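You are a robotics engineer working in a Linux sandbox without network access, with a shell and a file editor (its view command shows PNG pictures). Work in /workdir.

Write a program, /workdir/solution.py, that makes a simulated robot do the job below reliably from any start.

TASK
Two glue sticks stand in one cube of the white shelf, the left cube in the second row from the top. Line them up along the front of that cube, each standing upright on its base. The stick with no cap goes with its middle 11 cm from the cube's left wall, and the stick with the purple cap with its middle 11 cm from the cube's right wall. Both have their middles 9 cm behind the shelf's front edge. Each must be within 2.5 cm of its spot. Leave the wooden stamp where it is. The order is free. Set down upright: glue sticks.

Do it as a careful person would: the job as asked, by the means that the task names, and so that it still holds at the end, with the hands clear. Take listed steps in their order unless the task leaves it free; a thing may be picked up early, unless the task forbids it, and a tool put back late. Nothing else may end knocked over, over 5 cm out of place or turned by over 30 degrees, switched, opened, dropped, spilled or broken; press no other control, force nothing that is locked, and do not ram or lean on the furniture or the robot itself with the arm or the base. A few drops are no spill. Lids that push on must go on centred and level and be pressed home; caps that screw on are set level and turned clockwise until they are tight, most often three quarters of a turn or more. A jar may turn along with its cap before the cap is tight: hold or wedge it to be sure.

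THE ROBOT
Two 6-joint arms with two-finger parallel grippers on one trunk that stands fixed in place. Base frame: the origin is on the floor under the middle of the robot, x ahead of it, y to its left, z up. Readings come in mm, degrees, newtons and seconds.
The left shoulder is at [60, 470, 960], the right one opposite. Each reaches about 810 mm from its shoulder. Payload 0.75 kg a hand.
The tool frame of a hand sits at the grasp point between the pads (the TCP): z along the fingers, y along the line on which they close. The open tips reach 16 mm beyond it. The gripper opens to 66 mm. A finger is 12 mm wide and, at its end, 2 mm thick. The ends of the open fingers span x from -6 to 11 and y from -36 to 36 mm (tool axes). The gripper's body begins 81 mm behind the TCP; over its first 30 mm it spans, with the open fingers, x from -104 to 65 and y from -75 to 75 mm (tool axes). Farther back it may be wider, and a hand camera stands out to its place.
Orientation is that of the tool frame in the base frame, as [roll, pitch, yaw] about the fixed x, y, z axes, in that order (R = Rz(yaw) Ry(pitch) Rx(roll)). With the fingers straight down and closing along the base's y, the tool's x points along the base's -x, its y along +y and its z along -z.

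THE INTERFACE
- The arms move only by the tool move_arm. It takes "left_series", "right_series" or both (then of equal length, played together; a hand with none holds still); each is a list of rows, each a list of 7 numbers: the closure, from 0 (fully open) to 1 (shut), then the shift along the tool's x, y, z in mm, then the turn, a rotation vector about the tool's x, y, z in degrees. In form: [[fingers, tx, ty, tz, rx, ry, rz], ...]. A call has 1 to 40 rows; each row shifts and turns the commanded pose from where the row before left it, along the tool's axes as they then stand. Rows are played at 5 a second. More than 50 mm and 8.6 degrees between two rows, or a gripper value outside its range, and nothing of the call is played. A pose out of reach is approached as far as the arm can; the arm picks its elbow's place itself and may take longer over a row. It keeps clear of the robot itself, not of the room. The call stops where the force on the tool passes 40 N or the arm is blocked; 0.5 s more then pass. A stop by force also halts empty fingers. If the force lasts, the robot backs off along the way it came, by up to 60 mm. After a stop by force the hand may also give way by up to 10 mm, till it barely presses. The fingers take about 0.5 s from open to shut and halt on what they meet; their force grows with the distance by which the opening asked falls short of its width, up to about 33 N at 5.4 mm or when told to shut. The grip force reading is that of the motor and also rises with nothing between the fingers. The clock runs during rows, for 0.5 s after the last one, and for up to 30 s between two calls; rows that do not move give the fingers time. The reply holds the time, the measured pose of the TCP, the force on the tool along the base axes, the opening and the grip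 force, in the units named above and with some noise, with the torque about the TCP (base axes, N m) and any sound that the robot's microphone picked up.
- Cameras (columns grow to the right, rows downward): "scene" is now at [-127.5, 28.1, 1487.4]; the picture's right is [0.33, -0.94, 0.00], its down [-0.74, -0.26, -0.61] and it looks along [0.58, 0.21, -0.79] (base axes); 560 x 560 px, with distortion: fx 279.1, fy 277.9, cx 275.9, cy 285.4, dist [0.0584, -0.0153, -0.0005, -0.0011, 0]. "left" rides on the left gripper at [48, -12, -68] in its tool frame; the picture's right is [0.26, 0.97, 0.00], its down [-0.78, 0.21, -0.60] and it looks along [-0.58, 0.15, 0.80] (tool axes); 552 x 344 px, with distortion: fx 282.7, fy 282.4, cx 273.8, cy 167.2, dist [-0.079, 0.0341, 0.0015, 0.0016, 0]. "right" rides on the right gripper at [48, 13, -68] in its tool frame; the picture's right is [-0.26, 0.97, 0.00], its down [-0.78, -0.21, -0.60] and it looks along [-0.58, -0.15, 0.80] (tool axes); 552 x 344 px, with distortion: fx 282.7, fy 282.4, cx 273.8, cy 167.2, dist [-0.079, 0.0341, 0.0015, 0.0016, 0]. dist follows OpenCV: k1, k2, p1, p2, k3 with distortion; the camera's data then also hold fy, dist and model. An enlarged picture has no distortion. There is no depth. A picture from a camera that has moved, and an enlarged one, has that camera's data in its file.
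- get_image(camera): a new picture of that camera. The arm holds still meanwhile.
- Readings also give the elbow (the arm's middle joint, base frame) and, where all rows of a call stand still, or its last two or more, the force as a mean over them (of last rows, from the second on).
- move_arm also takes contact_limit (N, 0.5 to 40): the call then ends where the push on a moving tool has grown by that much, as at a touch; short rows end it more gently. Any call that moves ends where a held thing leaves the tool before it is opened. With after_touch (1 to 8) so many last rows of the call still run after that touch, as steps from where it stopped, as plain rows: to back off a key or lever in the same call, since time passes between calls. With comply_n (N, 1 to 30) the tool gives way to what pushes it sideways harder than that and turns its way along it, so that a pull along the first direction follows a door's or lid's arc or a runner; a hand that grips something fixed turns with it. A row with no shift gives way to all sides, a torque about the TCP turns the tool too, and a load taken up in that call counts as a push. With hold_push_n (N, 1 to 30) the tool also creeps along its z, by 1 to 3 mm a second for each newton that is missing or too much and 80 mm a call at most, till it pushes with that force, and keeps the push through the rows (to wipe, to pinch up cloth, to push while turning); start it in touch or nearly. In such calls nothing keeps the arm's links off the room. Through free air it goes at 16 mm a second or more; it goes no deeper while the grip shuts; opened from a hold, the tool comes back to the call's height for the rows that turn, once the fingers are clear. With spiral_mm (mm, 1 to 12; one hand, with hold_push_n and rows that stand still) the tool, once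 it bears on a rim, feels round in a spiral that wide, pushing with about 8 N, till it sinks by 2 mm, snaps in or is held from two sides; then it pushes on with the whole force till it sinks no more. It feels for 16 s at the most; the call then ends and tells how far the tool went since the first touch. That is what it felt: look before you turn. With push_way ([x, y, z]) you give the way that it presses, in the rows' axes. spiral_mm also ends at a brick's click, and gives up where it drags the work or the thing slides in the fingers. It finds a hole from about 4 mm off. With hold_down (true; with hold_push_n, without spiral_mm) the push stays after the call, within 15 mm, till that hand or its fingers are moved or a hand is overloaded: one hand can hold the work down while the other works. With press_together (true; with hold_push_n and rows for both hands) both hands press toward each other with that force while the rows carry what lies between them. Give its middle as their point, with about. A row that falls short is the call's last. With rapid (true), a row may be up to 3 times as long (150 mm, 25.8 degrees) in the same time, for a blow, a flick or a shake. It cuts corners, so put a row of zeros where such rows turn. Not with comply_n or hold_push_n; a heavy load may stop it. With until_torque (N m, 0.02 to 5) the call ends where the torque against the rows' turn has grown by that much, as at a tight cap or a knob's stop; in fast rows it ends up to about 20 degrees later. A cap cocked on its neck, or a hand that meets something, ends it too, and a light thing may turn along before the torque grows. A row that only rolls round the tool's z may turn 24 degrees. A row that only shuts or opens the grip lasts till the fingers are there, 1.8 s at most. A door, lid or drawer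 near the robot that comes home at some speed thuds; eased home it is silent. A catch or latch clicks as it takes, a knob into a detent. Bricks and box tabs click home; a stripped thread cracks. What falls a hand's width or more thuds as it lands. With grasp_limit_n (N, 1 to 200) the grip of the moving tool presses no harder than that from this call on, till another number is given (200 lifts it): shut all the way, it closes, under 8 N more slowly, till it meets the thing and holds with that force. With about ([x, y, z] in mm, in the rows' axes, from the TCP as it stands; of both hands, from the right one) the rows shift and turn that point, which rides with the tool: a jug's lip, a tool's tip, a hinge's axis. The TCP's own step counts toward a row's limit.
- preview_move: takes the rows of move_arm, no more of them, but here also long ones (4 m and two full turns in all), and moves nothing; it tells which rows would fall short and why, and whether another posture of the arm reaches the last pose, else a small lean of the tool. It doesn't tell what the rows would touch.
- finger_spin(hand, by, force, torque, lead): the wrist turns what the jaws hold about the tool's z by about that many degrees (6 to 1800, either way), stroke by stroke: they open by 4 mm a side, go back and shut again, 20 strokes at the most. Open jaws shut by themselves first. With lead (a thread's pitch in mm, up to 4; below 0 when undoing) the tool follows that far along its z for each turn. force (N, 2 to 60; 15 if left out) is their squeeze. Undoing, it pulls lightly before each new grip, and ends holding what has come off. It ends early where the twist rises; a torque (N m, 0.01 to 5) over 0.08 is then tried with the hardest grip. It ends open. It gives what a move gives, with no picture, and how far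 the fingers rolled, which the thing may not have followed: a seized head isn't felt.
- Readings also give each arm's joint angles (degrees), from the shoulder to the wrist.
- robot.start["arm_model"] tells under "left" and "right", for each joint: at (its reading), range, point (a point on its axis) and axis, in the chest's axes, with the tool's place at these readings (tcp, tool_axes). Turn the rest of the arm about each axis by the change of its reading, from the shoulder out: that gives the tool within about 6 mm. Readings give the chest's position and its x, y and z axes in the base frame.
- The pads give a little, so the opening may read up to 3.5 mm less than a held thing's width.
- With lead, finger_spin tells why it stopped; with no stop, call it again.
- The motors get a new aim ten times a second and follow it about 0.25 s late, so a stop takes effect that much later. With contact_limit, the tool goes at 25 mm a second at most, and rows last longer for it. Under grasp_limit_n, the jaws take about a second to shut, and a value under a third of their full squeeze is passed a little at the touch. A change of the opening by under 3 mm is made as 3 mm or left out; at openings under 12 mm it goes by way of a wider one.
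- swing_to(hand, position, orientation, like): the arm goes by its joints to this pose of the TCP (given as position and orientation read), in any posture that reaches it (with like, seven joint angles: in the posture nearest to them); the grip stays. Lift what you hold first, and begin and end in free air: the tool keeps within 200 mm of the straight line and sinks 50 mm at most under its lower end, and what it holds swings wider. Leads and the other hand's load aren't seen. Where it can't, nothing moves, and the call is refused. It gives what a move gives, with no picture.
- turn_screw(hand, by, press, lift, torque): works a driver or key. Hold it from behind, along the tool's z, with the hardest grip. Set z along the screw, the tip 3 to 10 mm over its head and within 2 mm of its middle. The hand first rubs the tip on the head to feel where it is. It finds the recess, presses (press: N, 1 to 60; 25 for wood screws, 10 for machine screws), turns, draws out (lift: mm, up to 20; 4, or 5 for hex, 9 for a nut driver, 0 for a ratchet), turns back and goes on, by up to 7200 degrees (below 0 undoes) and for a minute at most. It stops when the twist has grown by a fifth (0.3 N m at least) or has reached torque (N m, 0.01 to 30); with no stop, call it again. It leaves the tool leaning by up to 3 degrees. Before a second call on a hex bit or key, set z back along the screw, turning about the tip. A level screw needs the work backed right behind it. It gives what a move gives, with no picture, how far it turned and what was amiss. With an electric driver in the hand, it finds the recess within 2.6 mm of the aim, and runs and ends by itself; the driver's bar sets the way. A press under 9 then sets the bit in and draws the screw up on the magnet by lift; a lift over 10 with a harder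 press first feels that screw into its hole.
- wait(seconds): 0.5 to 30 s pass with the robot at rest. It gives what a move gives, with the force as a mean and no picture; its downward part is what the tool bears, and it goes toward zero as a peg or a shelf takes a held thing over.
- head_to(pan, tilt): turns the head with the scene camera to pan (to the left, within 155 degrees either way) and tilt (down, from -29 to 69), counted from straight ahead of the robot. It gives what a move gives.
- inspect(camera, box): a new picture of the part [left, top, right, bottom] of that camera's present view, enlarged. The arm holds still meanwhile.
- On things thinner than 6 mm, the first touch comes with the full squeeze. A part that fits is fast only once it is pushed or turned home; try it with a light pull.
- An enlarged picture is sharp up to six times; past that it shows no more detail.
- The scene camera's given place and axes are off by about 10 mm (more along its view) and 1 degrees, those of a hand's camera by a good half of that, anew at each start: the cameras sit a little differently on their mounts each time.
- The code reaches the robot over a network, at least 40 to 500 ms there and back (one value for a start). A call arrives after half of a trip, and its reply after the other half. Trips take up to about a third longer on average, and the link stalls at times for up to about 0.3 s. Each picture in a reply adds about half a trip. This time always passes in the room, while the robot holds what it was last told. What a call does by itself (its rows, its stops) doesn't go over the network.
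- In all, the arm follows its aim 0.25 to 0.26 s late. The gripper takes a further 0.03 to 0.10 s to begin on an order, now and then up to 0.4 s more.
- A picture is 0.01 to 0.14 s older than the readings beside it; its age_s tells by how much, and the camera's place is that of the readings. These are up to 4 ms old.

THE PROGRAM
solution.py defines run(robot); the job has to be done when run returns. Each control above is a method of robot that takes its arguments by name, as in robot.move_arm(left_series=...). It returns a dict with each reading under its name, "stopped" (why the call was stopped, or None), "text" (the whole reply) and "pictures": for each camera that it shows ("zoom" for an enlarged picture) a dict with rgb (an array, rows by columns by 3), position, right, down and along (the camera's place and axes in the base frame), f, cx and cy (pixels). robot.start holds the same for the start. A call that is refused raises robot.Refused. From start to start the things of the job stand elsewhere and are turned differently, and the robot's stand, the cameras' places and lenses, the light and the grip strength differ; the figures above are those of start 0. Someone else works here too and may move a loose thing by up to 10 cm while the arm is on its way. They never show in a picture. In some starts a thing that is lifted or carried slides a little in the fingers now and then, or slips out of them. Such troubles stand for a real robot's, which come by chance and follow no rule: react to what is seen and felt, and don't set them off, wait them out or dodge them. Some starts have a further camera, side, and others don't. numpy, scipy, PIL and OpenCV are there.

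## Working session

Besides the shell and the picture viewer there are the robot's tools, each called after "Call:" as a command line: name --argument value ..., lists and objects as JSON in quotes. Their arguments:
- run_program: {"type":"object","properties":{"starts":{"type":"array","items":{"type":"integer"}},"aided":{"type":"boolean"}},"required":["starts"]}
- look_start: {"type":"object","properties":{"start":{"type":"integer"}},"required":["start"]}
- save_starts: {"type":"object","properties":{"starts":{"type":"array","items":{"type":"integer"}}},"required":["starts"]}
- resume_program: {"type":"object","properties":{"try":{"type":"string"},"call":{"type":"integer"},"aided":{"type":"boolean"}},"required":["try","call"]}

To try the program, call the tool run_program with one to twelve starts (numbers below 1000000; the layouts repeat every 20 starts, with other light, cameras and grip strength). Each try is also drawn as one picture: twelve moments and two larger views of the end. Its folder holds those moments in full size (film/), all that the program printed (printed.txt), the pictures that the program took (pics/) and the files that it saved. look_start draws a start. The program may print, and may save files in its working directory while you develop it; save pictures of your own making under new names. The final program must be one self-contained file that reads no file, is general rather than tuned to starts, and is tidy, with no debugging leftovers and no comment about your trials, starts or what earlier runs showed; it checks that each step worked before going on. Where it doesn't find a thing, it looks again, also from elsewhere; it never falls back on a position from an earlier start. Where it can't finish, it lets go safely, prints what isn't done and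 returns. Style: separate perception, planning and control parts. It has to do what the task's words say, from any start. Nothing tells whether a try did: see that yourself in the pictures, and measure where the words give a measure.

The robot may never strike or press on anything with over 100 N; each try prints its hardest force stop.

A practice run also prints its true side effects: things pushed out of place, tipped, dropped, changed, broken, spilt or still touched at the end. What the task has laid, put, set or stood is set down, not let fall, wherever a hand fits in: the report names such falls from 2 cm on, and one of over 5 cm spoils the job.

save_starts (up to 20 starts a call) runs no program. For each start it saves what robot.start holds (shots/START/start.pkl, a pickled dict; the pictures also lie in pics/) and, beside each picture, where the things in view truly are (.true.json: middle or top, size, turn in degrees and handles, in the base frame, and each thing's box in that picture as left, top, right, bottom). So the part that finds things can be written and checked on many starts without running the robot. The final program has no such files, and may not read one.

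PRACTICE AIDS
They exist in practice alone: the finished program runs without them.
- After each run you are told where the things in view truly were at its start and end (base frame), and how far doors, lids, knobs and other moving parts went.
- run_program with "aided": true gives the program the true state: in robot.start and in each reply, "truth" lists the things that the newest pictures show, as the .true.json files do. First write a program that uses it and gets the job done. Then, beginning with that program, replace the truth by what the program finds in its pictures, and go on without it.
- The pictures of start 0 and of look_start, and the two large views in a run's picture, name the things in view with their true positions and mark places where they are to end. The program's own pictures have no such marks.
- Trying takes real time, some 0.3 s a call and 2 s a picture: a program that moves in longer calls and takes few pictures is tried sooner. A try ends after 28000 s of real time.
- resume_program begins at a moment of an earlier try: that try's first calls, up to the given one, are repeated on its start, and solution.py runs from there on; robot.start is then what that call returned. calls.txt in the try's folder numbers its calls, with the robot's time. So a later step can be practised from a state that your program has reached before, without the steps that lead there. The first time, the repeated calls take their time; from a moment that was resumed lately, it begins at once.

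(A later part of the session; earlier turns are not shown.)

View /workdir/pics/left_a.png

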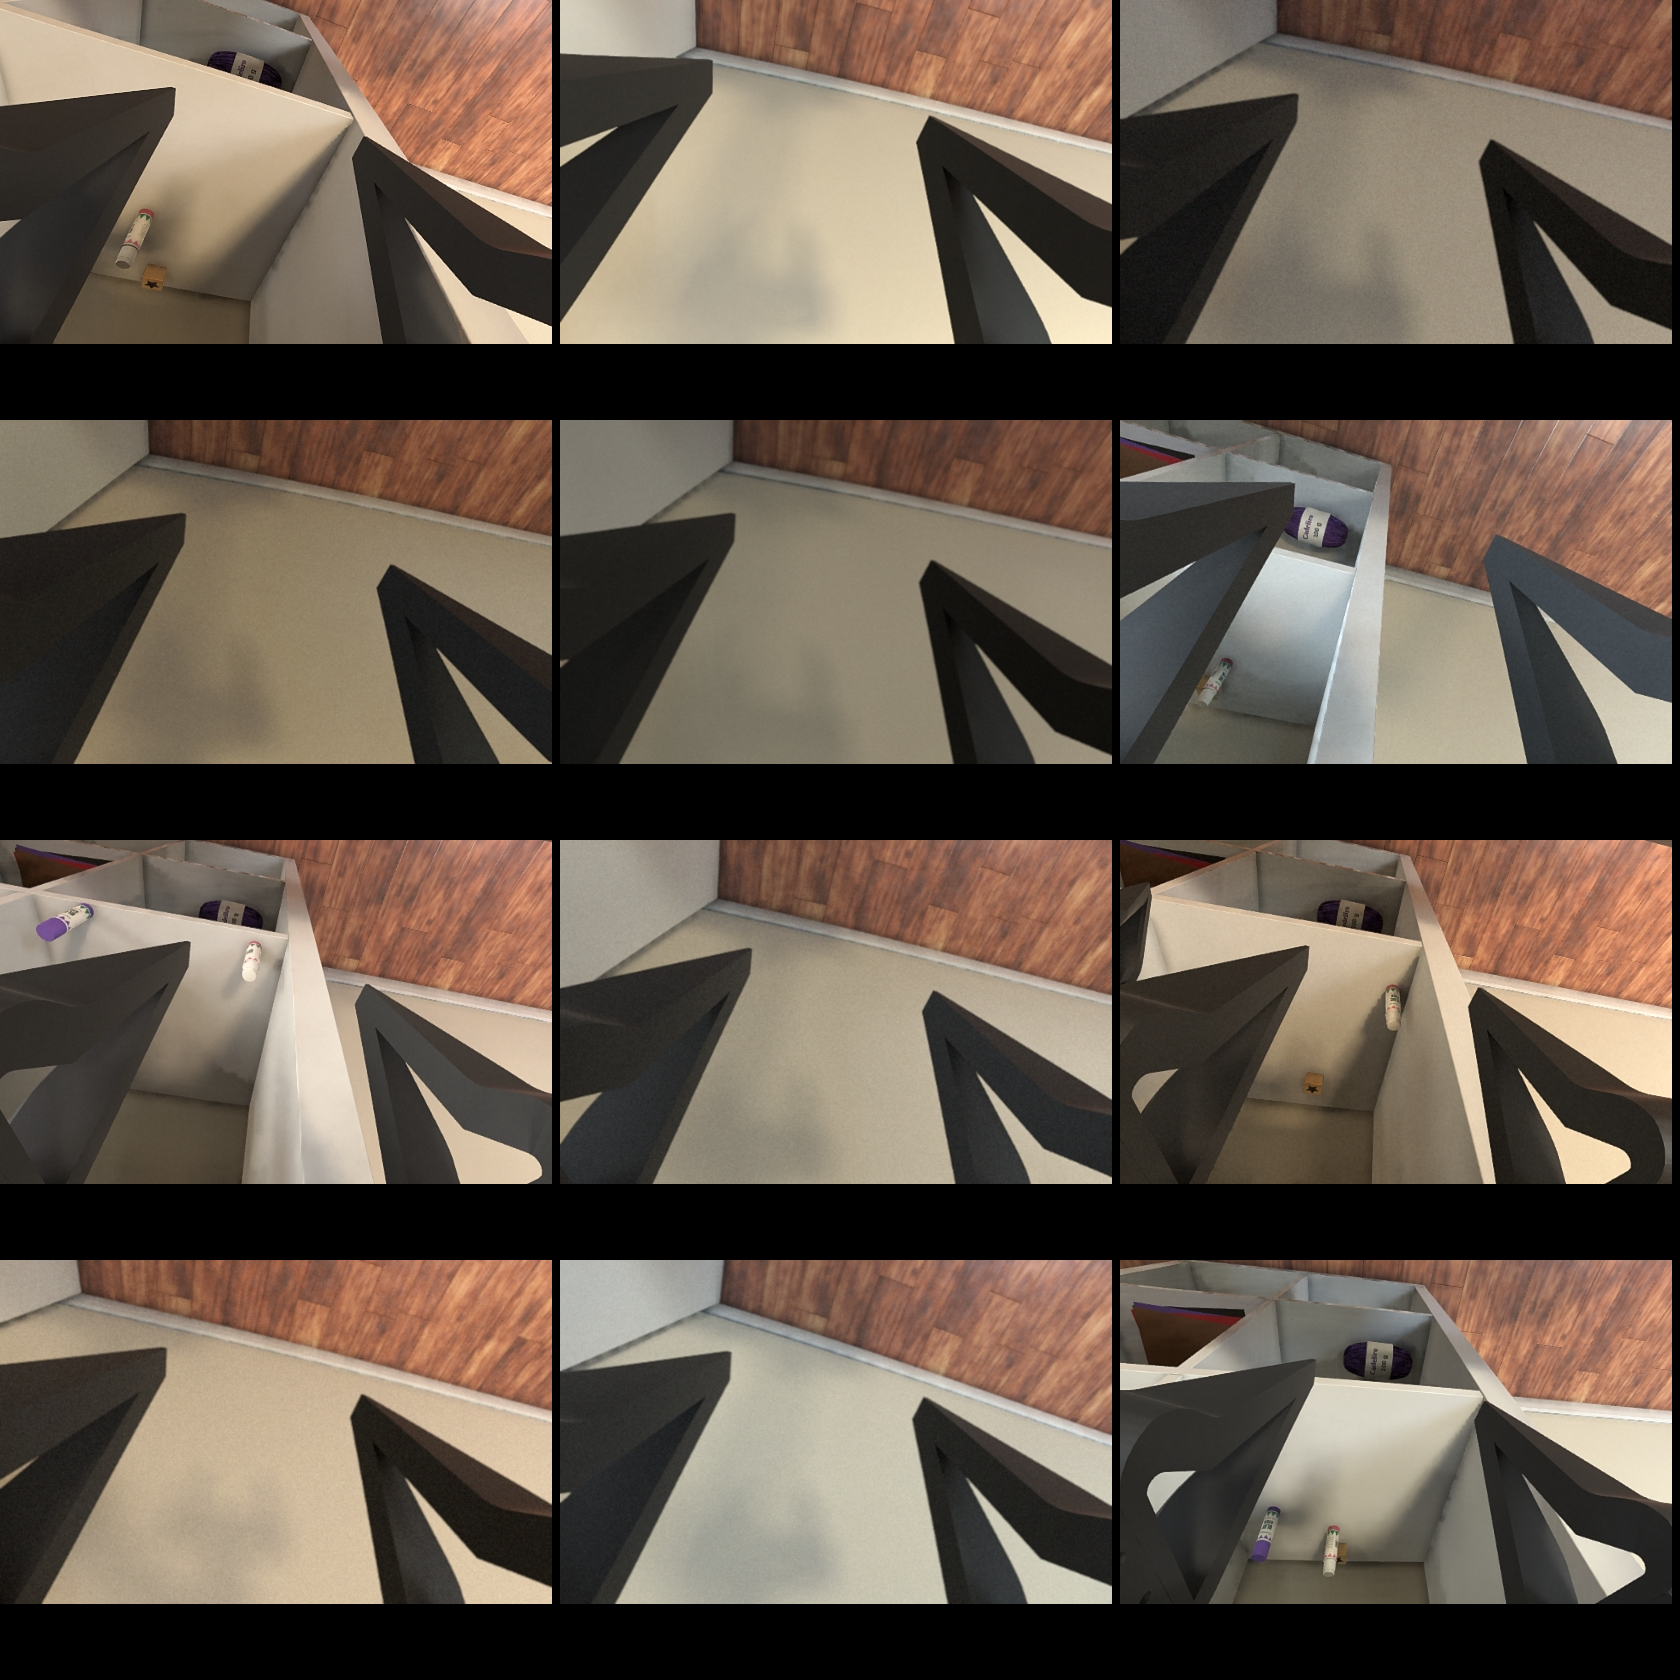

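```bash
cd /workdir; cat > /tmp/a.py <<'E'
import pickle,json,glob
import numpy as np
from scipy.spatial.transform import Rotation as Rot
np.set_printoptions(precision=2,suppress=True,linewidth=200)
for i in range(20):
    s=pickle.load(open(f'shots/{i}/start.pkl','rb'))
    for h in ('left','right'):
        p=s['pictures'][h]
        R=Rot.from_euler('xyz',s[h+'_orientation'],degrees=True).as_matrix()
        print(i,h[0],R.T@(p['position']-s[h+'_position']),R.T@p['right'],R.T@p['along'],p['f'],p['cx'],p['cy'],p['dist'] if h=='left' else '',p['rgb'].shape[:2], s['arm_model'][h]['point'][1], s[h+'_width'])
E
python3 /tmp/a.py
python3 -c "
from PIL import Image
for name,ids in (('a',range(0,20)),):
    W=Image.new('RGB',(552*4,344*5))
    for k,i in enumerate(ids):
        W.paste(Image.open(f'/workdir/shots/{i}/pics/000_right.png').rotate(180),(552*(k%4),344*(k//4)))
    W.save(f'/workdir/pics/right_{name}.png')
"
```

```text
0 l [ 46.46 -12.18 -68.79] [0.26 0.97 0.  ] [-0.58  0.15  0.8 ] 282.7 273.8 167.2 [-0.08  0.03  0.    0.    0.  ] (344, 552) [60.0, 470.0, 0.0] 65.9
0 r [ 48.12  13.07 -68.41] [-0.26  0.97  0.  ] [-0.58 -0.15  0.8 ] 282.7 273.8 167.2  (344, 552) [60.0, -470.0, 0.0] 65.9
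1 l [ 48.35 -13.48 -68.94] [ 0.26  0.97 -0.  ] [-0.58  0.15  0.8 ] 282.7 273.8 167.2 [-0.08  0.03  0.    0.    0.  ] (344, 552) [60.0, 470.0, 0.0] 65.9
1 r [ 46.69  12.68 -68.73] [-0.26  0.97 -0.  ] [-0.58 -0.15  0.8 ] 282.7 273.8 167.2  (344, 552) [60.0, -470.0, 0.0] 65.9
2 l [ 47.62 -11.9  -68.61] [ 0.26  0.97 -0.  ] [-0.58  0.15  0.8 ] 282.7 273.8 167.2 [-0.08  0.03  0.    0.    0.  ] (344, 552) [60.0, 470.0, 0.0] 66.0
2 r [ 47.92  11.89 -68.53] [-0.26  0.97 -0.  ] [-0.58 -0.15  0.8 ] 282.7 273.8 167.2  (344, 552) [60.0, -470.0, 0.0] 66.0
3 l [ 47.02 -11.96 -68.95] [0.26 0.97 0.  ] [-0.58  0.15  0.8 ] 282.7 273.8 167.2 [-0.08  0.03  0.    0.    0.  ] (344, 552) [60.0, 470.0, 0.0] 66.0
3 r [ 48.07  12.32 -68.24] [-0.26  0.97 -0.  ] [-0.58 -0.15  0.8 ] 282.7 273.8 167.2  (344, 552) [60.0, -470.0, 0.0] 66.0
4 l [ 47.47 -13.2  -69.24] [0.26 0.97 0.  ] [-0.58  0.15  0.8 ] 282.7 273.8 167.2 [-0.08  0.03  0.    0.    0.  ] (344, 552) [60.0, 470.0, 0.0] 66.0
4 r [ 47.14  13.27 -68.63] [-0.26  0.97 -0.  ] [-0.58 -0.15  0.8 ] 282.7 273.8 167.2  (344, 552) [60.0, -470.0, 0.0] 66.0
5 l [ 47.63 -13.13 -68.34] [ 0.26  0.97 -0.  ] [-0.58  0.15  0.8 ] 282.7 273.8 167.2 [-0.08  0.03  0.    0.    0.  ] (344, 552) [60.0, 470.0, 0.0] 66.0
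5 r [ 47.82  13.3  -68.63] [-0.26  0.97  0.  ] [-0.58 -0.15  0.8 ] 282.7 273.8 167.2  (344, 552) [60.0, -470.0, 0.0] 66.0
6 l [ 47.43 -13.16 -68.99] [ 0.26  0.97 -0.  ] [-0.58  0.15  0.8 ] 282.7 273.8 167.2 [-0.08  0.03  0.    0.    0.  ] (344, 552) [60.0, 470.0, 0.0] 66.0
6 r [ 47.5   12.78 -68.83] [-0.26  0.97 -0.  ] [-0.58 -0.15  0.8 ] 282.7 273.8 167.2  (344, 552) [60.0, -470.0, 0.0] 66.0
7 l [ 47.09 -12.72 -68.65] [0.26 0.97 0.  ] [-0.58  0.15  0.8 ] 282.7 273.8 167.2 [-0.08  0.03  0.    0.    0.  ] (344, 552) [60.0, 470.0, 0.0] 65.9
7 r [ 47.65  13.08 -68.58] [-0.26  0.97  0.  ] [-0.58 -0.15  0.8 ] 282.7 273.8 167.2  (344, 552) [60.0, -470.0, 0.0] 65.9
8 l [ 41.59 -11.24 -60.18] [ 0.25  0.97 -0.  ] [-0.58  0.15  0.8 ] 282.7 273.8 167.2 [-0.08  0.03  0.    0.    0.  ] (344, 552) [60.0, 470.0, 0.0] 66.0
8 r [ 46.91  12.32 -68.69] [-0.26  0.97 -0.  ] [-0.58 -0.15  0.8 ] 282.7 273.8 167.2  (344, 552) [60.0, -470.0, 0.0] 66.0
9 l [ 48.55 -13.25 -69.35] [0.26 0.97 0.  ] [-0.58  0.15  0.8 ] 282.7 273.8 167.2 [-0.08  0.03  0.    0.    0.  ] (344, 552) [60.0, 470.0, 0.0] 66.1
9 r [ 46.73  12.58 -68.66] [-0.25  0.97  0.  ] [-0.58 -0.15  0.8 ] 282.7 273.8 167.2  (344, 552) [60.0, -470.0, 0.0] 66.1
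10 l [ 46.67 -12.62 -68.93] [ 0.26  0.97 -0.  ] [-0.58  0.15  0.8 ] 282.7 273.8 167.2 [-0.08  0.03  0.    0.    0.  ] (344, 552) [60.0, 470.0, 0.0] 66.1
10 r [ 48.    13.   -68.81] [-0.26  0.97 -0.  ] [-0.58 -0.15  0.8 ] 282.7 273.8 167.2  (344, 552) [60.0, -470.0, 0.0] 66.1
11 l [ 47.37 -12.71 -67.78] [0.26 0.97 0.  ] [-0.58  0.15  0.8 ] 282.7 273.8 167.2 [-0.08  0.03  0.    0.    0.  ] (344, 552) [60.0, 470.0, 0.0] 66.0
11 r [ 47.1   12.44 -68.45] [-0.26  0.97  0.  ] [-0.58 -0.15  0.8 ] 282.7 273.8 167.2  (344, 552) [60.0, -470.0, 0.0] 66.0
12 l [ 46.77 -13.22 -68.73] [ 0.26  0.97 -0.  ] [-0.58  0.15  0.8 ] 282.7 273.8 167.2 [-0.08  0.03  0.    0.    0.  ] (344, 552) [60.0, 470.0, 0.0] 66.0
12 r [ 47.66  13.04 -68.82] [-0.25  0.97  0.  ] [-0.58 -0.15  0.8 ] 282.7 273.8 167.2  (344, 552) [60.0, -470.0, 0.0] 66.0
13 l [ 47.48 -11.78 -69.5 ] [ 0.26  0.97 -0.  ] [-0.58  0.15  0.8 ] 282.7 273.8 167.2 [-0.08  0.03  0.    0.    0.  ] (344, 552) [60.0, 470.0, 0.0] 66.0
13 r [ 48.26  11.97 -68.59] [-0.26  0.97  0.  ] [-0.58 -0.15  0.8 ] 282.7 273.8 167.2  (344, 552) [60.0, -470.0, 0.0] 66.0
14 l [ 46.89 -12.32 -69.35] [0.26 0.97 0.  ] [-0.58  0.15  0.8 ] 282.7 273.8 167.2 [-0.08  0.03  0.    0.    0.  ] (344, 552) [60.0, 470.0, 0.0] 66.0
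14 r [ 48.04  12.82 -68.72] [-0.26  0.97  0.  ] [-0.58 -0.15  0.8 ] 282.7 273.8 167.2  (344, 552) [60.0, -470.0, 0.0] 66.0
15 l [ 47.25 -11.78 -68.95] [0.26 0.97 0.  ] [-0.58  0.15  0.8 ] 282.7 273.8 167.2 [-0.08  0.03  0.    0.    0.  ] (344, 552) [60.0, 470.0, 0.0] 66.0
15 r [ 48.32  12.38 -68.34] [-0.26  0.97  0.  ] [-0.58 -0.15  0.8 ] 282.7 273.8 167.2  (344, 552) [60.0, -470.0, 0.0] 66.0
16 l [ 46.82 -12.68 -69.14] [0.26 0.97 0.  ] [-0.58  0.15  0.8 ] 282.7 273.8 167.2 [-0.08  0.03  0.    0.    0.  ] (344, 552) [60.0, 470.0, 0.0] 65.9
16 r [ 48.12  12.64 -68.58] [-0.26  0.97  0.  ] [-0.58 -0.15  0.8 ] 282.7 273.8 167.2  (344, 552) [60.0, -470.0, 0.0] 65.9
17 l [ 47.05 -12.88 -69.4 ] [0.26 0.97 0.  ] [-0.58  0.15  0.8 ] 282.7 273.8 167.2 [-0.08  0.03  0.    0.    0.  ] (344, 552) [60.0, 470.0, 0.0] 66.0
17 r [ 47.7   13.46 -68.86] [-0.26  0.97  0.  ] [-0.58 -0.15  0.8 ] 282.7 273.8 167.2  (344, 552) [60.0, -470.0, 0.0] 66.0
18 l [ 47.46 -13.27 -68.74] [0.26 0.97 0.  ] [-0.58  0.15  0.8 ] 282.7 273.8 167.2 [-0.08  0.03  0.    0.    0.  ] (344, 552) [60.0, 470.0, 0.0] 66.0
18 r [ 46.89  13.   -68.51] [-0.26  0.97  0.  ] [-0.58 -0.15  0.8 ] 282.7 273.8 167.2  (344, 552) [60.0, -470.0, 0.0] 66.0
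19 l [ 48.08 -13.06 -69.11] [0.26 0.97 0.  ] [-0.58  0.15  0.8 ] 282.7 273.8 167.2 [-0.08  0.03  0.    0.    0.  ] (344, 552) [60.0, 470.0, 0.0] 66.0
19 r [ 46.81  12.48 -68.44] [-0.26  0.97  0.  ] [-0.58 -0.15  0.8 ] 282.7 273.8 167.2  (344, 552) [60.0, -470.0, 0.0] 66.0
```

View /workdir/pics/right_a.png

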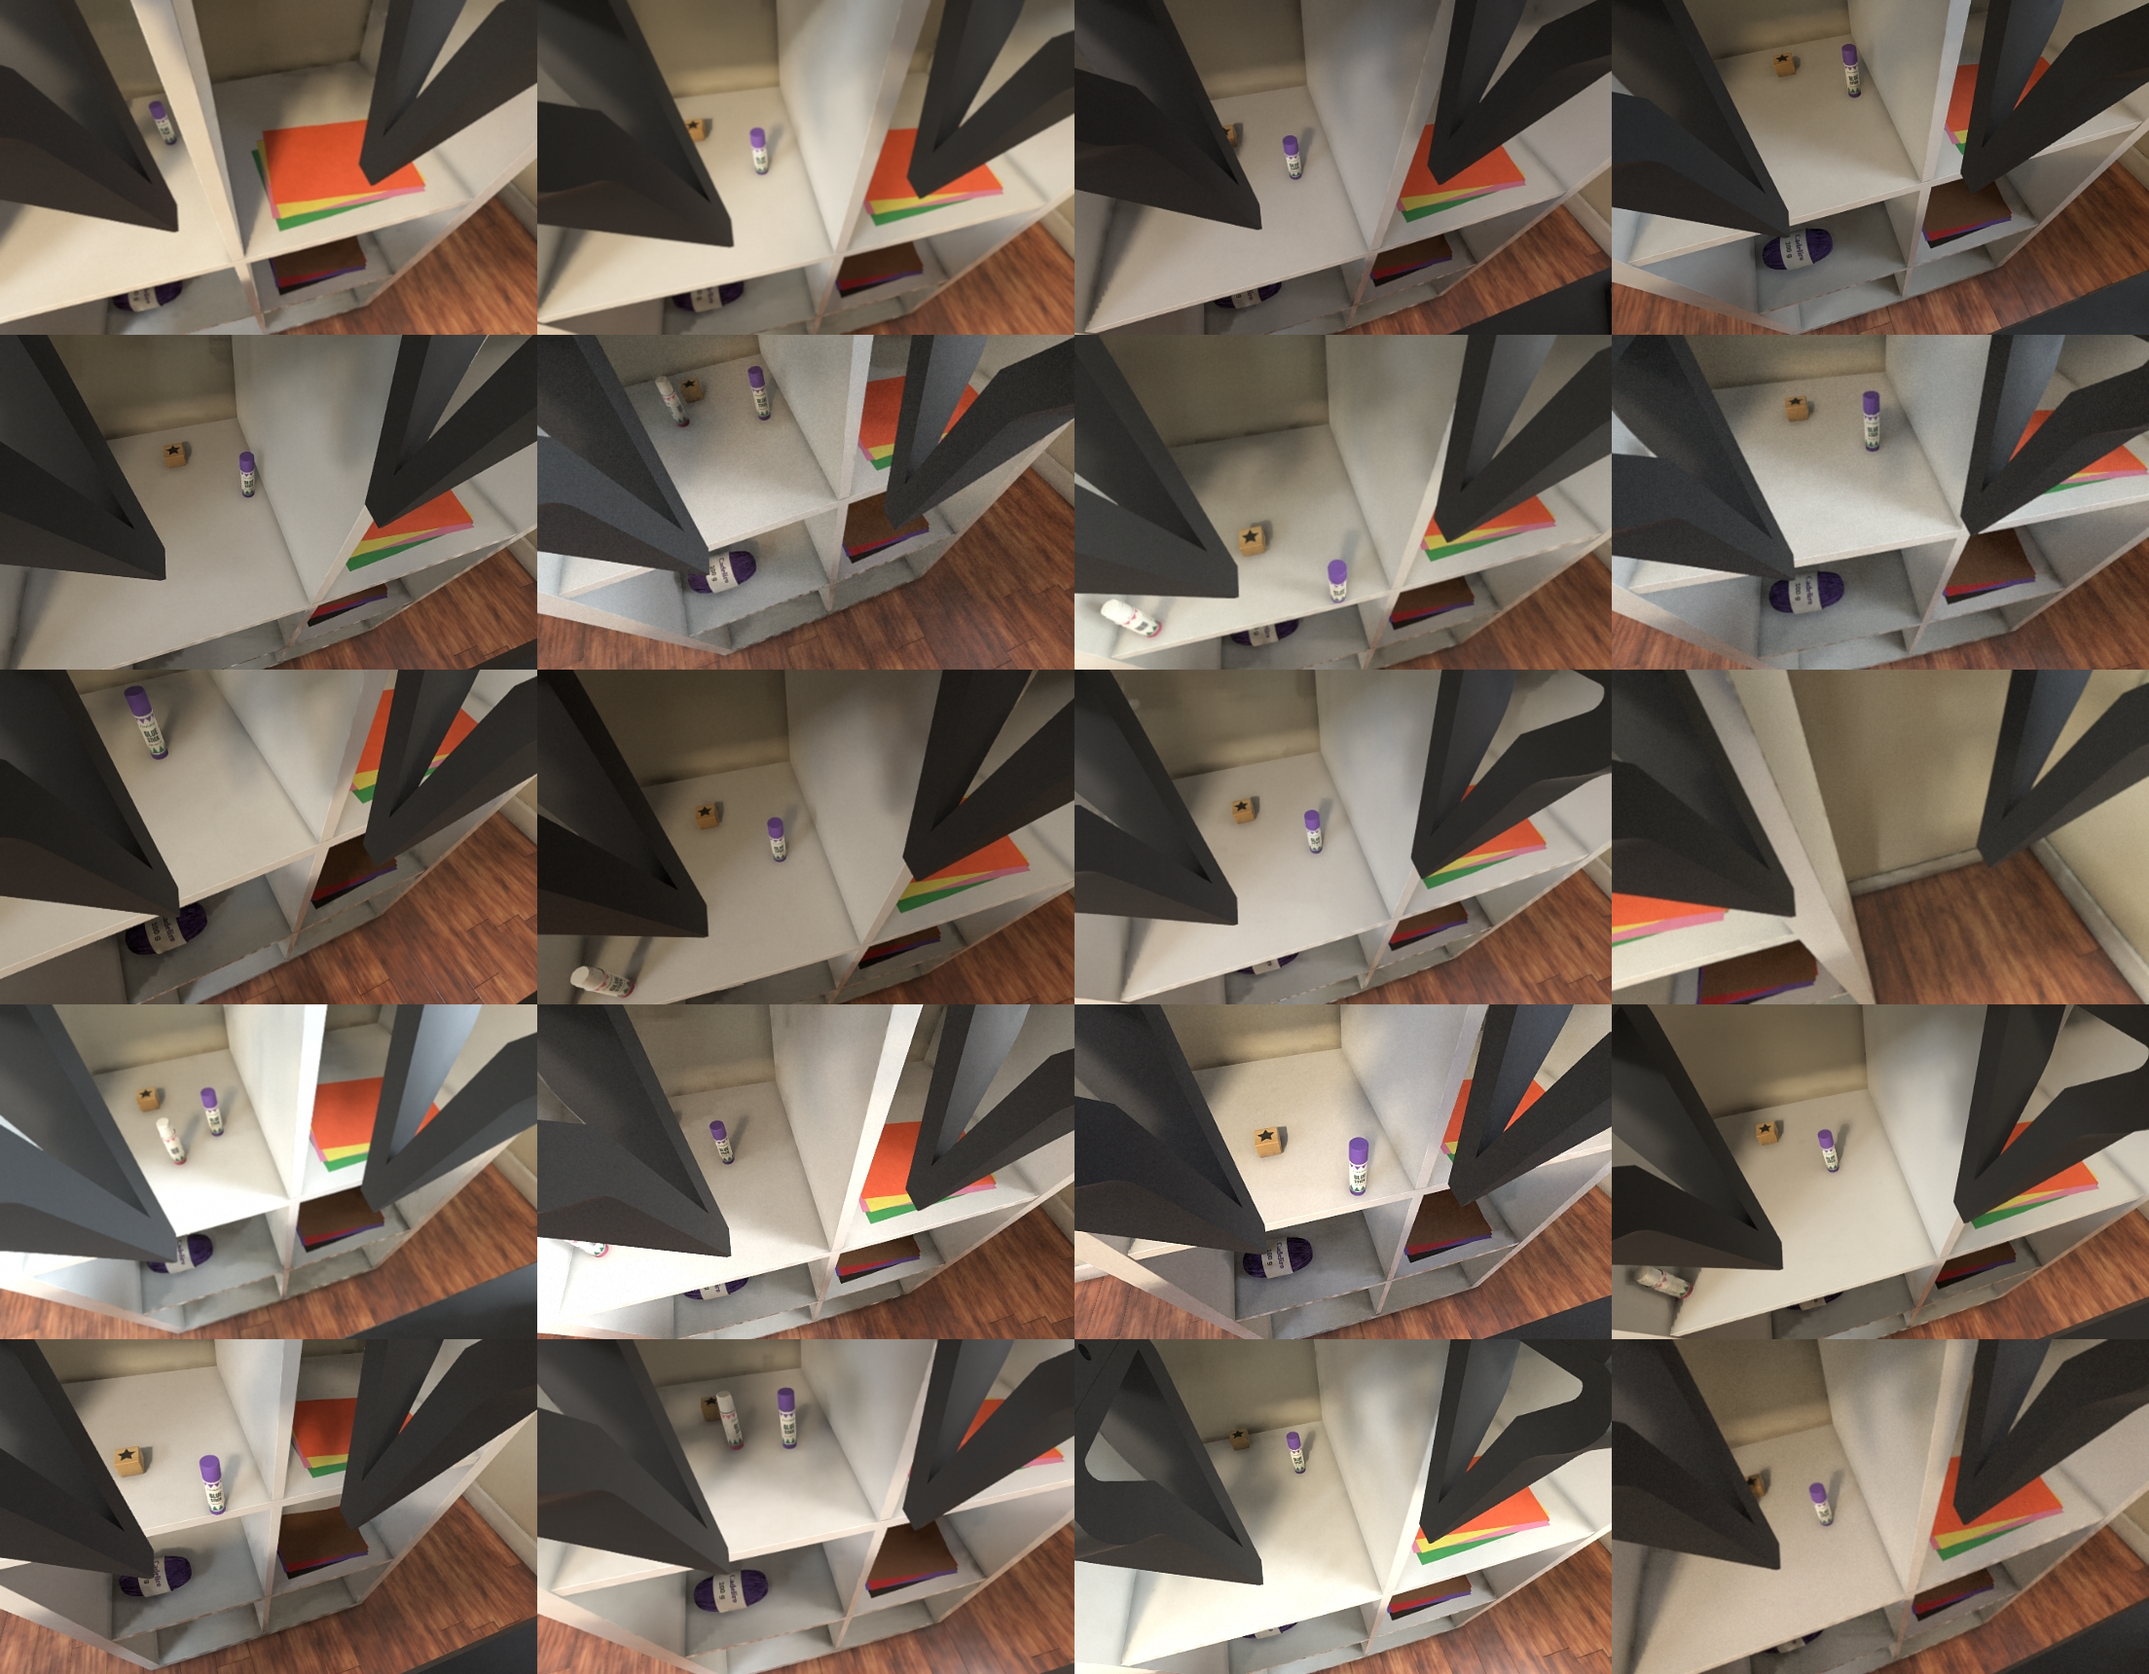

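```bash
cd /workdir; mkdir -p dev; cat > dev/base.py <<'E'
import numpy as np, pickle, time
from scipy.spatial.transform import Rotation as Rot
np.set_printoptions(precision=1,suppress=True,linewidth=200)
def pose(r,h): return np.array(r[h+'_position']), Rot.from_euler('xyz',r[h+'_orientation'],degrees=True).as_matrix()
def orient(yaw,pitch,roll=0):
    # pitch: below horizontal
    return (Rot.from_euler('z',yaw,degrees=True)*Rot.from_euler('y',90+pitch,degrees=True)*Rot.from_euler('z',roll,degrees=True)).as_matrix()
class Arm:
    def __init__(s,robot,h):
        s.robot=robot; s.h=h; s.p,s.R=pose(robot.start,h); s.g=0; s.last=robot.start
    def go(s,p,R=None,g=None,step=30,hold=1,**kw):
        p=np.array(p,float); R=s.R if R is None else R
        if g is not None: s.g=g
        rv=Rot.from_matrix(s.R.T@R).as_rotvec(degrees=True)
        n=int(max(1,np.ceil(np.linalg.norm(p-s.p)/step),np.ceil(np.linalg.norm(rv)/7)))
        rows=[];Rk=s.R
        for k in range(n):
            rows.append([s.g,*(Rk.T@(p-s.p)/n),*(rv/n)]); Rk=Rk@Rot.from_rotvec(rv/n,degrees=True).as_matrix()
        rows+=[[s.g,0,0,0,0,0,0]]*hold
        r=s.robot.move_arm(**{s.h+'_series':[[float(v) for v in x] for x in rows]},**kw)
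        s.p,s.R=p,R; s.last=r
        mp,mR=pose(r,s.h)
        print(s.h,'t',r['clock'],'cmd',p,'err',mp-p,'rot',Rot.from_matrix(mR@R.T).as_rotvec(degrees=True),'F',r[s.h+'_ft_force'],'q',r[s.h+'_joint angles'],'w',r[s.h+'_width'],r['stopped'],list(r['pictures']))
        return r
E
cat dev/base.py > solution.py; cat >> solution.py <<'E'
def run(robot):
    a=Arm(robot,'right')
    r=a.go(a.p); print(r['text'])
    a.go(a.p)
    a.go([200,-150,950],orient(0,90))
    r=robot.inspect(camera='scene',box=[0,0,560,560]); print(r['text']); print({k:(v if k!='rgb' else v.shape) for k,v in r['pictures']['zoom'].items()})
    a.go([220,-170,930],orient(37,90))
    r=robot.inspect(camera='scene',box=[0,0,560,560])
    a.go([220,-170,930],orient(37,90),g=0.7,hold=4)
    r=robot.inspect(camera='scene',box=[0,0,560,560])
    r=robot.get_image(camera='right')
    a.go([220,-170,930],orient(-53,90),g=0)
    r=robot.inspect(camera='scene',box=[0,0,560,560])
    a.go([250,-73,950],orient(0,70))
    r=robot.get_image(camera='right'); print(r['text'])
    r=robot.inspect(camera='right',box=[0,0,552,344]); print({k:(v if k!='rgb' else v.shape) for k,v in r['pictures']['zoom'].items()})
    r=robot.inspect(camera='right',box=[176,72,376,272]); print({k:(v if k!='rgb' else v.shape) for k,v in r['pictures']['zoom'].items()})
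    a.go([330,-73,860],orient(0,50))
    r=robot.get_image(camera='right')
    for d in ([2,0,0],[2,0,0],[2,0,0],[-2,0,0],[-2,0,0],[-2,0,0],[0,0,2],[0,0,2],[0,0,2],[0,0,2],[0,0,-2],[0,0,-2],[0,0,-2],[0,0,-2]):
        a.go(a.p+d)
    print(r.get('truth'))
E
```

```text
(no output)
```

Call:
run_program --starts '[3]' --aided true

```text
start 3: the program ran to its end; ended at 30 s after 31 calls; force stops 0; side effects: none; picture: runs/002_start3/film.png
truly, at the start (base frame, mm): glue stick middle [548.0, 55.0, 784.0], turned -12.0 degrees; second left craft shelf cube top [539.0, -73.0, 743.0], turned -90.0 degrees; glue stick middle [539.0, -204.0, 784.0], turned -90.0 degrees; glue cap middle [539.0, -204.0, 813.0], turned -90.0 degrees; tall glass middle [467.0, -8.0, 1170.0], turned -84.0 degrees; glue stick knob middle [539.0, -204.0, 747.0], turned to -0.0 degrees (shut 0.0, open 1800.0); food box middle [439.0, -428.0, 1126.0], turned -90.0 degrees; lid middle [439.0, -428.0, 1155.0], turned -90.0 degrees; art brush middle [475.0, -28.0, 1222.0], turned -67.0 degrees; construction paper middle [454.0, -420.0, 743.0], its own corners [[372.0, -310.0, 743.0], [384.0, -538.0, 743.0], [536.0, -531.0, 743.0], [524.0, -302.0, 743.0]], 100% lying open; construction paper middle [461.0, -425.0, 743.0], its own corners [[393.0, -305.0, 743.0], [377.0, -534.0, 743.0], [529.0, -545.0, 743.0], [545.0, -316.0, 743.0]], 100% lying open; glue middle [548.0, 55.0, 811.0], slid to 8.0 (shut 0.0, open 20.0); art brush middle [480.0, 7.0, 1220.0], turned 11.0 degrees; art brush middle [489.0, -3.0, 1222.0], turned 13.0 degrees; construction paper middle [468.0, -430.0, 744.0], its own corners [[390.0, -317.0, 744.0], [394.0, -546.0, 744.0], [546.0, -543.0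, 744.0], [542.0, -314.0, 744.0]], 100% lying open; construction paper middle [475.0, -435.0, 744.0], its own corners [[414.0, -312.0, 744.0], [385.0, -540.0, 744.0], [536.0, -558.0, 744.0], [564.0, -330.0, 744.0]], 100% lying open
truly, at the end (base frame, mm): glue stick middle [548.0, 55.0, 784.0], turned -12.0 degrees; second left craft shelf cube top [539.0, -73.0, 743.0], turned -90.0 degrees; glue stick middle [539.0, -204.0, 784.0], turned -90.0 degrees; glue cap middle [539.0, -204.0, 813.0], turned -90.0 degrees; glue stick knob middle [539.0, -204.0, 747.0], turned to -0.0 degrees (shut 0.0, open 1800.0); glue stick knob middle [548.0, 55.0, 747.0], turned to 720.0 degrees (shut 0.0, open 1800.0); tall glass middle [467.0, -8.0, 1170.0], turned -84.0 degrees; star stamp middle [639.0, -104.0, 756.0], turned -90.0 degrees; construction paper middle [454.0, -420.0, 743.0], its own corners [[372.0, -310.0, 743.0], [384.0, -538.0, 743.0], [536.0, -531.0, 743.0], [524.0, -302.0, 743.0]], 100% lying open; construction paper middle [461.0, -425.0, 743.0], its own corners [[393.0, -305.0, 743.0], [377.0, -534.0, 743.0], [529.0, -545.0, 743.0], [545.0, -316.0, 743.0]], 100% lying open; art brush middle [475.0, -28.0, 1222.0], turned -67.0 degrees; construction paper middle [468.0, -430.0, 744.0], its own corners [[390.0, -317.0, 744.0], [394.0, -546.0, 744.0], [546.0, -543.0, 744.0], [542.0, -314.0, 744.0]], 100% lying open; art brush middle [480.0, 7.0, 1220.0], turned 11.0 degrees; art brush middle [489.0, -3.0, 1222.0], turned 13.0 degrees; construction paper middle [475.0, -435.0, 744.0], its own corners [[414.0, -312.0, 744.0], [385.0, -540.0, 744.0], [536.0, -558.0, 744.0], [564.0, -330.0, 744.0]], 100% lying open
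truly, parts that move: glue stick knob turns from 0 (shut) to 1800 (open) degrees: -0 at the start, -0 to 720 on the way, 720 at the end; glue slides from 0 (shut) to 20 (open) mm: 8 at the start, 8 to 8 on the way, 8 at the end; glue stick knob turns from 0 (shut) to 1800 (open) degrees: -0 at the start, -0 to -0 on the way, -0 at the end; glue stick knob turns from 0 (shut) to 1800 (open) degrees: 720 at the start, 720 to 720 on the way, 720 at the end
20.0, 21.0, 21.0], 'yaw': -90.0, 'tilt': 0, 'foot_top_z': [802.0, 823.0]}, {'name': 'glue stick knob', 'centre': [548.0, 55.0, 747.0], 'handles': [[548.0, 55.0, 747.0]], 'moves': 'turns', 'axis': [0.0, 0.0, 1.0], 'pivot': [548.0, 55.0, 743.0], 'now': 720.0, 'shut_open': [0.0, 1800.0]}, {'name': 'glue stick knob', 'centre': [539.0, -204.0, 747.0], 'handles': [[539.0, -204.0, 747.0]], 'moves': 'turns', 'axis': [0.0, 0.0, 1.0], 'pivot': [539.0, -204.0, 743.0], 'now': -0.0, 'shut_open': [0.0, 1800.0]}, {'name': 'tall glass', 'centre': [467.0, -8.0, 1170.0], 'size': [64.0, 62.0, 150.0], 'yaw': -84.0, 'tilt': 0, 'foot_top_z': [1095.0, 1245.0]}, {'name': 'star stamp', 'centre': [639.0, -104.0, 756.0], 'size': [32.0, 32.0, 27.0], 'yaw': -90.0, 'tilt': 0, 'foot_top_z': [743.0, 770.0]}, {'name': 'construction paper', 'centre': [454.0, -420.0, 743.0], 'corners': [[536.0, -531.0, 743.0], [524.0, -302.0, 743.0], [372.0, -310.0, 743.0], [384.0, -538.0, 743.0]], 'top_z': 743.0, 'own_corners': [[372.0, -310.0, 743.0], [384.0, -538.0, 743.0], [536.0, -531.0, 743.0], [524.0, -302.0, 743.0]], 'lies_open': 1.0}, {'name': 'art brush', 'centre': [475.0, -28.0, 1222.0], 'size': [225.0, 9.0, 10.0], 'yaw': -67.0, 'tilt': 84, 'foot_top_z': [1109.0, 1334.0]}, {'name': 'construction paper', 'centre': [461.0, -425.0, 743.0], 'corners': [[545.0, -316.0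, 743.0], [393.0, -305.0, 743.0], [377.0, -534.0, 743.0], [529.0, -545.0, 743.0]], 'top_z': 744.0, 'own_corners': [[393.0, -305.0, 743.0], [377.0, -534.0, 743.0], [529.0, -545.0, 743.0], [545.0, -316.0, 743.0]], 'lies_open': 1.0}, {'name': 'art brush', 'centre': [480.0, 7.0, 1220.0], 'size': [225.0, 9.0, 10.0], 'yaw': 11.0, 'tilt': 95, 'foot_top_z': [1108.0, 1332.0]}, {'name': 'art brush', 'centre': [489.0, -3.0, 1222.0], 'size': [225.0, 9.0, 10.0], 'yaw': 13.0, 'tilt': 90, 'foot_top_z': [1109.0, 1334.0]}, {'name': 'construction paper', 'centre': [468.0, -430.0, 744.0], 'corners': [[546.0, -543.0, 744.0], [542.0, -314.0, 744.0], [390.0, -317.0, 744.0], [394.0, -546.0, 744.0]], 'top_z': 744.0, 'own_corners': [[390.0, -317.0, 744.0], [394.0, -546.0, 744.0], [546.0, -543.0, 744.0], [542.0, -314.0, 744.0]], 'lies_open': 1.0}, {'name': 'construction paper', 'centre': [475.0, -435.0, 744.0], 'corners': [[564.0, -330.0, 744.0], [414.0, -312.0, 744.0], [385.0, -540.0, 744.0], [536.0, -558.0, 744.0]], 'top_z': 744.0, 'own_corners': [[414.0, -312.0, 744.0], [385.0, -540.0, 744.0], [536.0, -558.0, 744.0], [564.0, -330.0, 744.0]], 'lies_open': 1.0}]
```

```bash
cd /workdir/runs/002_start3; ls . pics film | head -150; cut -c1-400 printed.txt; cut -c1-200 calls.txt | head -20
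```

```text
.:
calls.txt
film
film.png
pics
printed.txt
solution.py

film:
00_0s.png
01_5s.png
02_5s.png
03_11s.png
04_11s.png
05_17s.png
06_17s.png
07_23s.png
08_23s.png
09_29s.png
10_29s.png
11_30s.png

pics:
000_left.json
000_left.png
000_right.json
000_right.png
000_scene.json
000_scene.png
000_side.json
000_side.png
004_zoom.json
004_zoom.png
007_zoom.json
007_zoom.png
009_zoom.json
009_zoom.png
010_right.json
010_right.png
013_zoom.json
013_zoom.png
015_right.json
015_right.png
016_zoom.json
016_zoom.png
017_zoom.json
017_zoom.png
019_right.json
019_right.png
right t 1.0 cmd [ 236.8 -167.7  952.8] err [0.  0.1 0. ] rot [0. 0. 0.] F [0.0, -0.4, 0.9] q [59.7, 2.4, 0.0, 108.1, 0.0, 70.4, 60.0] w 66.0 None []
clock: 1.0
left_position: [499.2, 469.2, 948.4]
left_orientation: [179.9, -0.7, 179.9]
left_ft_force: [8.0, 0.1, 3.6]
left_mean force: [7.29, 0.07, 2.6]
left_wrist_torque: [0.03, 0.42, 0.04]
left_width: 66.0
left_gripper_force: 0.1
left_joint angles: [0.1, 18.5, 0.0, 86.4, -0.1, 75.8, 0.0]
left_elbow: [212.0, 470.1, 1226.0]
right_position: [236.8, -167.6, 952.8]
right_orientation: [-179.2, -0.4, 179.6]
right_ft_force: [0.0, -0.4, 0.9]
right_mean force: [-0.29, -0.19, 0.05]
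right_wrist_torque: [-0.08, -0.03, 0.02]
right_width: 66.0
right_gripper_force: 0.0
right_joint angles: [59.7, 2.4, 0.0, 108.1, 0.0, 70.4, 60.0]
right_elbow: [96.2, -408.0, 1257.1]
right joints allow a turn about the tool's z of: [110.0, -230.0]
chest position: [0.2, 0.0, 960.2]
chest axes: [[1.0, 0.0, 0.0], [0.0, 1.0, 0.0], [0.0, 0.0, 1.0]]
right t 1.9 cmd [ 236.8 -167.7  952.8] err [0.  0.1 0. ] rot [ 0.1 -0.  -0. ] F [-0.7, 0.2, -0.6] q [59.7, 2.4, 0.0, 108.1, 0.0, 70.4, 60.0] w 66.0 None []
right t 3.1 cmd [ 200. -150.  950.] err [ 1.3  0.  -1.5] rot [-0.4  0.1  0.1] F [7.0, 10.5, 4.1] q [66.2, 2.3, 0.0, 109.0, 0.0, 69.1, 66.1] w 66.0 None []
1.00 times; it has an f, cx and cy of its own
{'position': array([-203.4, -486.4, 1027. ]), 'right': array([ 0.7, -0.7,  0. ]), 'down': array([-0.1, -0.1, -1. ]), 'along': array([ 0.7,  0.7, -0.2]), 'f': 758.3, 'cx': 275.5, 'cy': 285.1, 'age_s': 0.061, 'rgb': (560, 560, 3)}
right t 5.2 cmd [ 220. -170.  930.] err [ 0.7  1.6 -0.6] rot [-0.3  0.1  0.1] F [4.4, 9.0, 2.8] q [62.0, 2.3, 0.0, 113.0, -0.1, 65.1, 24.9] w 66.0 None []
right t 7.3 cmd [ 220. -170.  930.] err [ 0.6  1.2 -0.8] rot [-0.3  0.1  0.1] F [3.2, 7.3, 1.6] q [62.0, 2.3, 0.0, 113.0, -0.1, 65.1, 24.9] w 20.5 None []
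right t 11.2 cmd [ 220. -170.  930.] err [ 0.4  0.4 -2.2] rot [-0.4  0.1  0.5] F [2.4, 2.5, -2.5] q [61.9, 2.3, 0.0, 113.3, -0.1, 64.8, 114.4] w 66.0 None []
right t 13.9 cmd [250. -73. 950.] err [-0.7 -4.4  1.8] rot [ 0.   0.3 -0.5] F [-3.6, -16.4, -1.6] q [72.7, 13.5, 0.0, 95.5, -20.6, 66.5, 80.7] w 66.0 None []
taken
{'position': array([ 181.2,  -64.1, 1000.4]), 'right': array([0.2, 1. , 0.1]), 'down': array([ 0.5, -0.2,  0.8]), 'along': array([ 0.8, -0.2, -0.6]), 'f': 269.8, 'cx': 275.2, 'cy': 169.4, 'age_s': 0.054, 'rgb': (347, 552, 3)}
{'position': array([ 181.2,  -64.1, 1000.5]), 'right': array([0.2, 1. , 0.1]), 'down': array([ 0.5, -0.2,  0.8]), 'along': array([ 0.8, -0.2, -0.6]), 'f': 480.3, 'cx': 272.5, 'cy': 165.2, 'age_s': 0.044, 'rgb': (347, 552, 3)}
right t 16.0 cmd [330. -73. 860.] err [0.2 3.5 6.7] rot [ 0.8 -0.1  0.2] F [0.8, 5.4, 5.4] q [70.4, 26.0, 0.0, 101.8, -52.3, 49.4, 104.9] w 66.0 None []
right t 17.1 cmd [332. -73. 860.] err [-0.2  2.5  6.1] rot [ 0.9 -0.1  0.2] F [-0.6, 4.4, 6.0] q [70.1, 26.1, 0.0, 101.8, -52.4, 49.3, 105.0] w 66.0 None []
right t 18.0 cmd [334. -73. 860.] err [-0.7  1.7  4.9] rot [ 0.8 -0.   0. ] F [-3.3, -3.1, 5.3] q [69.9, 26.2, 0.0, 101.8, -52.4, 49.2, 104.9] w 66.0 None []
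right t 19.0 cmd [336. -73. 860.] err [-1.   0.7  4.1] rot [ 0.7 -0.  -0. ] F [-2.5, -2.6, 5.3] q [69.7, 26.3, 0.0, 101.8, -52.5, 49.0, 104.7] w 66.0 None []
right t 20.0 cmd [334. -73. 860.] err [1.  0.6 3.9] rot [ 0.7 -0.  -0. ] F [-0.5, -1.7, 4.8] q [69.7, 26.3, 0.0, 101.9, -52.5, 49.0, 104.7] w 66.0 None []
right t 20.9 cmd [332. -73. 860.] err [1.3 1.4 3.8] rot [ 0.7 -0.   0.1] F [2.1, 3.3, 4.6] q [69.9, 26.3, 0.0, 101.9, -52.5, 49.0, 104.9] w 66.0 None []
right t 21.9 cmd [330. -73. 860.] err [1.  2.  2.8] rot [0.7 0.1 0.3] F [4.0, 6.0, 2.7] q [70.2, 26.3, 0.0, 102.1, -52.5, 49.0, 105.1] w 66.0 None []
right t 22.9 cmd [330. -73. 862.] err [0.7 1.9 0.6] rot [0.6 0.1 0.2] F [1.6, 2.8, 0.6] q [70.2, 26.3, 0.0, 102.1, -52.5, 49.1, 105.1] w 66.0 None []
right t 23.9 cmd [330. -73. 864.] err [ 0.8  0.7 -1.5] rot [0.3 0.1 0.2] F [0.7, 1.2, -0.3] q [70.2, 26.3, 0.0, 102.1, -52.4, 49.3, 104.9] w 66.0 None []
right t 24.8 cmd [330. -73. 866.] err [ 0.3  0.3 -3.9] rot [-0.1  0.2  0.2] F [1.4, 1.9, -2.9] q [70.2, 26.3, 0.0, 102.1, -52.2, 49.5, 104.4] w 66.0 None []
right t 25.8 cmd [330. -73. 868.] err [ 0.1 -0.5 -5.6] rot [-0.3  0.3  0.4] F [0.3, 1.3, -4.0] q [70.2, 26.3, 0.0, 102.1, -52.0, 49.6, 104.0] w 66.0 None []
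right t 26.8 cmd [330. -73. 866.] err [ 0.1 -0.6 -3.6] rot [-0.3  0.3  0.3] F [2.8, 5.8, -0.9] q [70.2, 26.3, 0.0, 102.1, -52.0, 49.6, 104.1] w 66.0 None []
right t 27.7 cmd [330. -73. 864.] err [ 0.1 -0.6 -1.5] rot [-0.2  0.3  0.2] F [0.5, -1.4, 0.0] q [70.2, 26.3, 0.0, 102.1, -52.0, 49.6, 104.3] w 66.0 None []
right t 28.7 cmd [330. -73. 862.] err [ 0.5 -0.4  0.8] rot [-0.1  0.2  0. ] F [-0.1, -0.5, 2.3] q [70.2, 26.3, 0.0, 102.1, -52.2, 49.6, 104.6] w 66.0 None []
right t 29.7 cmd [330. -73. 860.] err [0.7 0.3 2.7] rot [ 0.2  0.1 -0. ] F [0.8, 2.2, 3.5] q [70.2, 26.3, 0.0, 102.1, -52.4, 49.5, 105.0] w 66.0 None []
[{'name': 'glue stick', 'centre': [548.0, 55.0, 784.0], 'size': [19.0, 19.0, 66.0], 'yaw': -12.0, 'tilt': 0, 'foot_top_z': [751.0, 817.0]}, {'name': 'second left craft shelf cube', 'top': [539.0, -73.0, 743.0], 'size': [333.0, 374.0], 'yaw': -90.0}, {'name': 'glue stick', 'centre': [539.0, -204.0, 784.0], 'size': [19.0, 19.0, 66.0], 'yaw': -90.0, 'tilt': 0, 'foot_top_z': [751.0, 817.0]}, {'name': 
1 1.0 s move_arm
2 1.9 s move_arm
3 3.1 s move_arm
4 3.2 s inspect
5 5.2 s move_arm
6 5.2 s inspect
7 7.3 s move_arm
8 7.3 s inspect
9 7.4 s get_image
10 11.2 s move_arm
11 11.3 s inspect
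12 13.9 s move_arm
13 14.0 s get_image
14 14.1 s inspect
15 14.2 s inspect
16 16.0 s move_arm
17 16.1 s get_image
18 17.1 s move_arm
19 18.0 s move_arm
20 19.0 s move_arm
```

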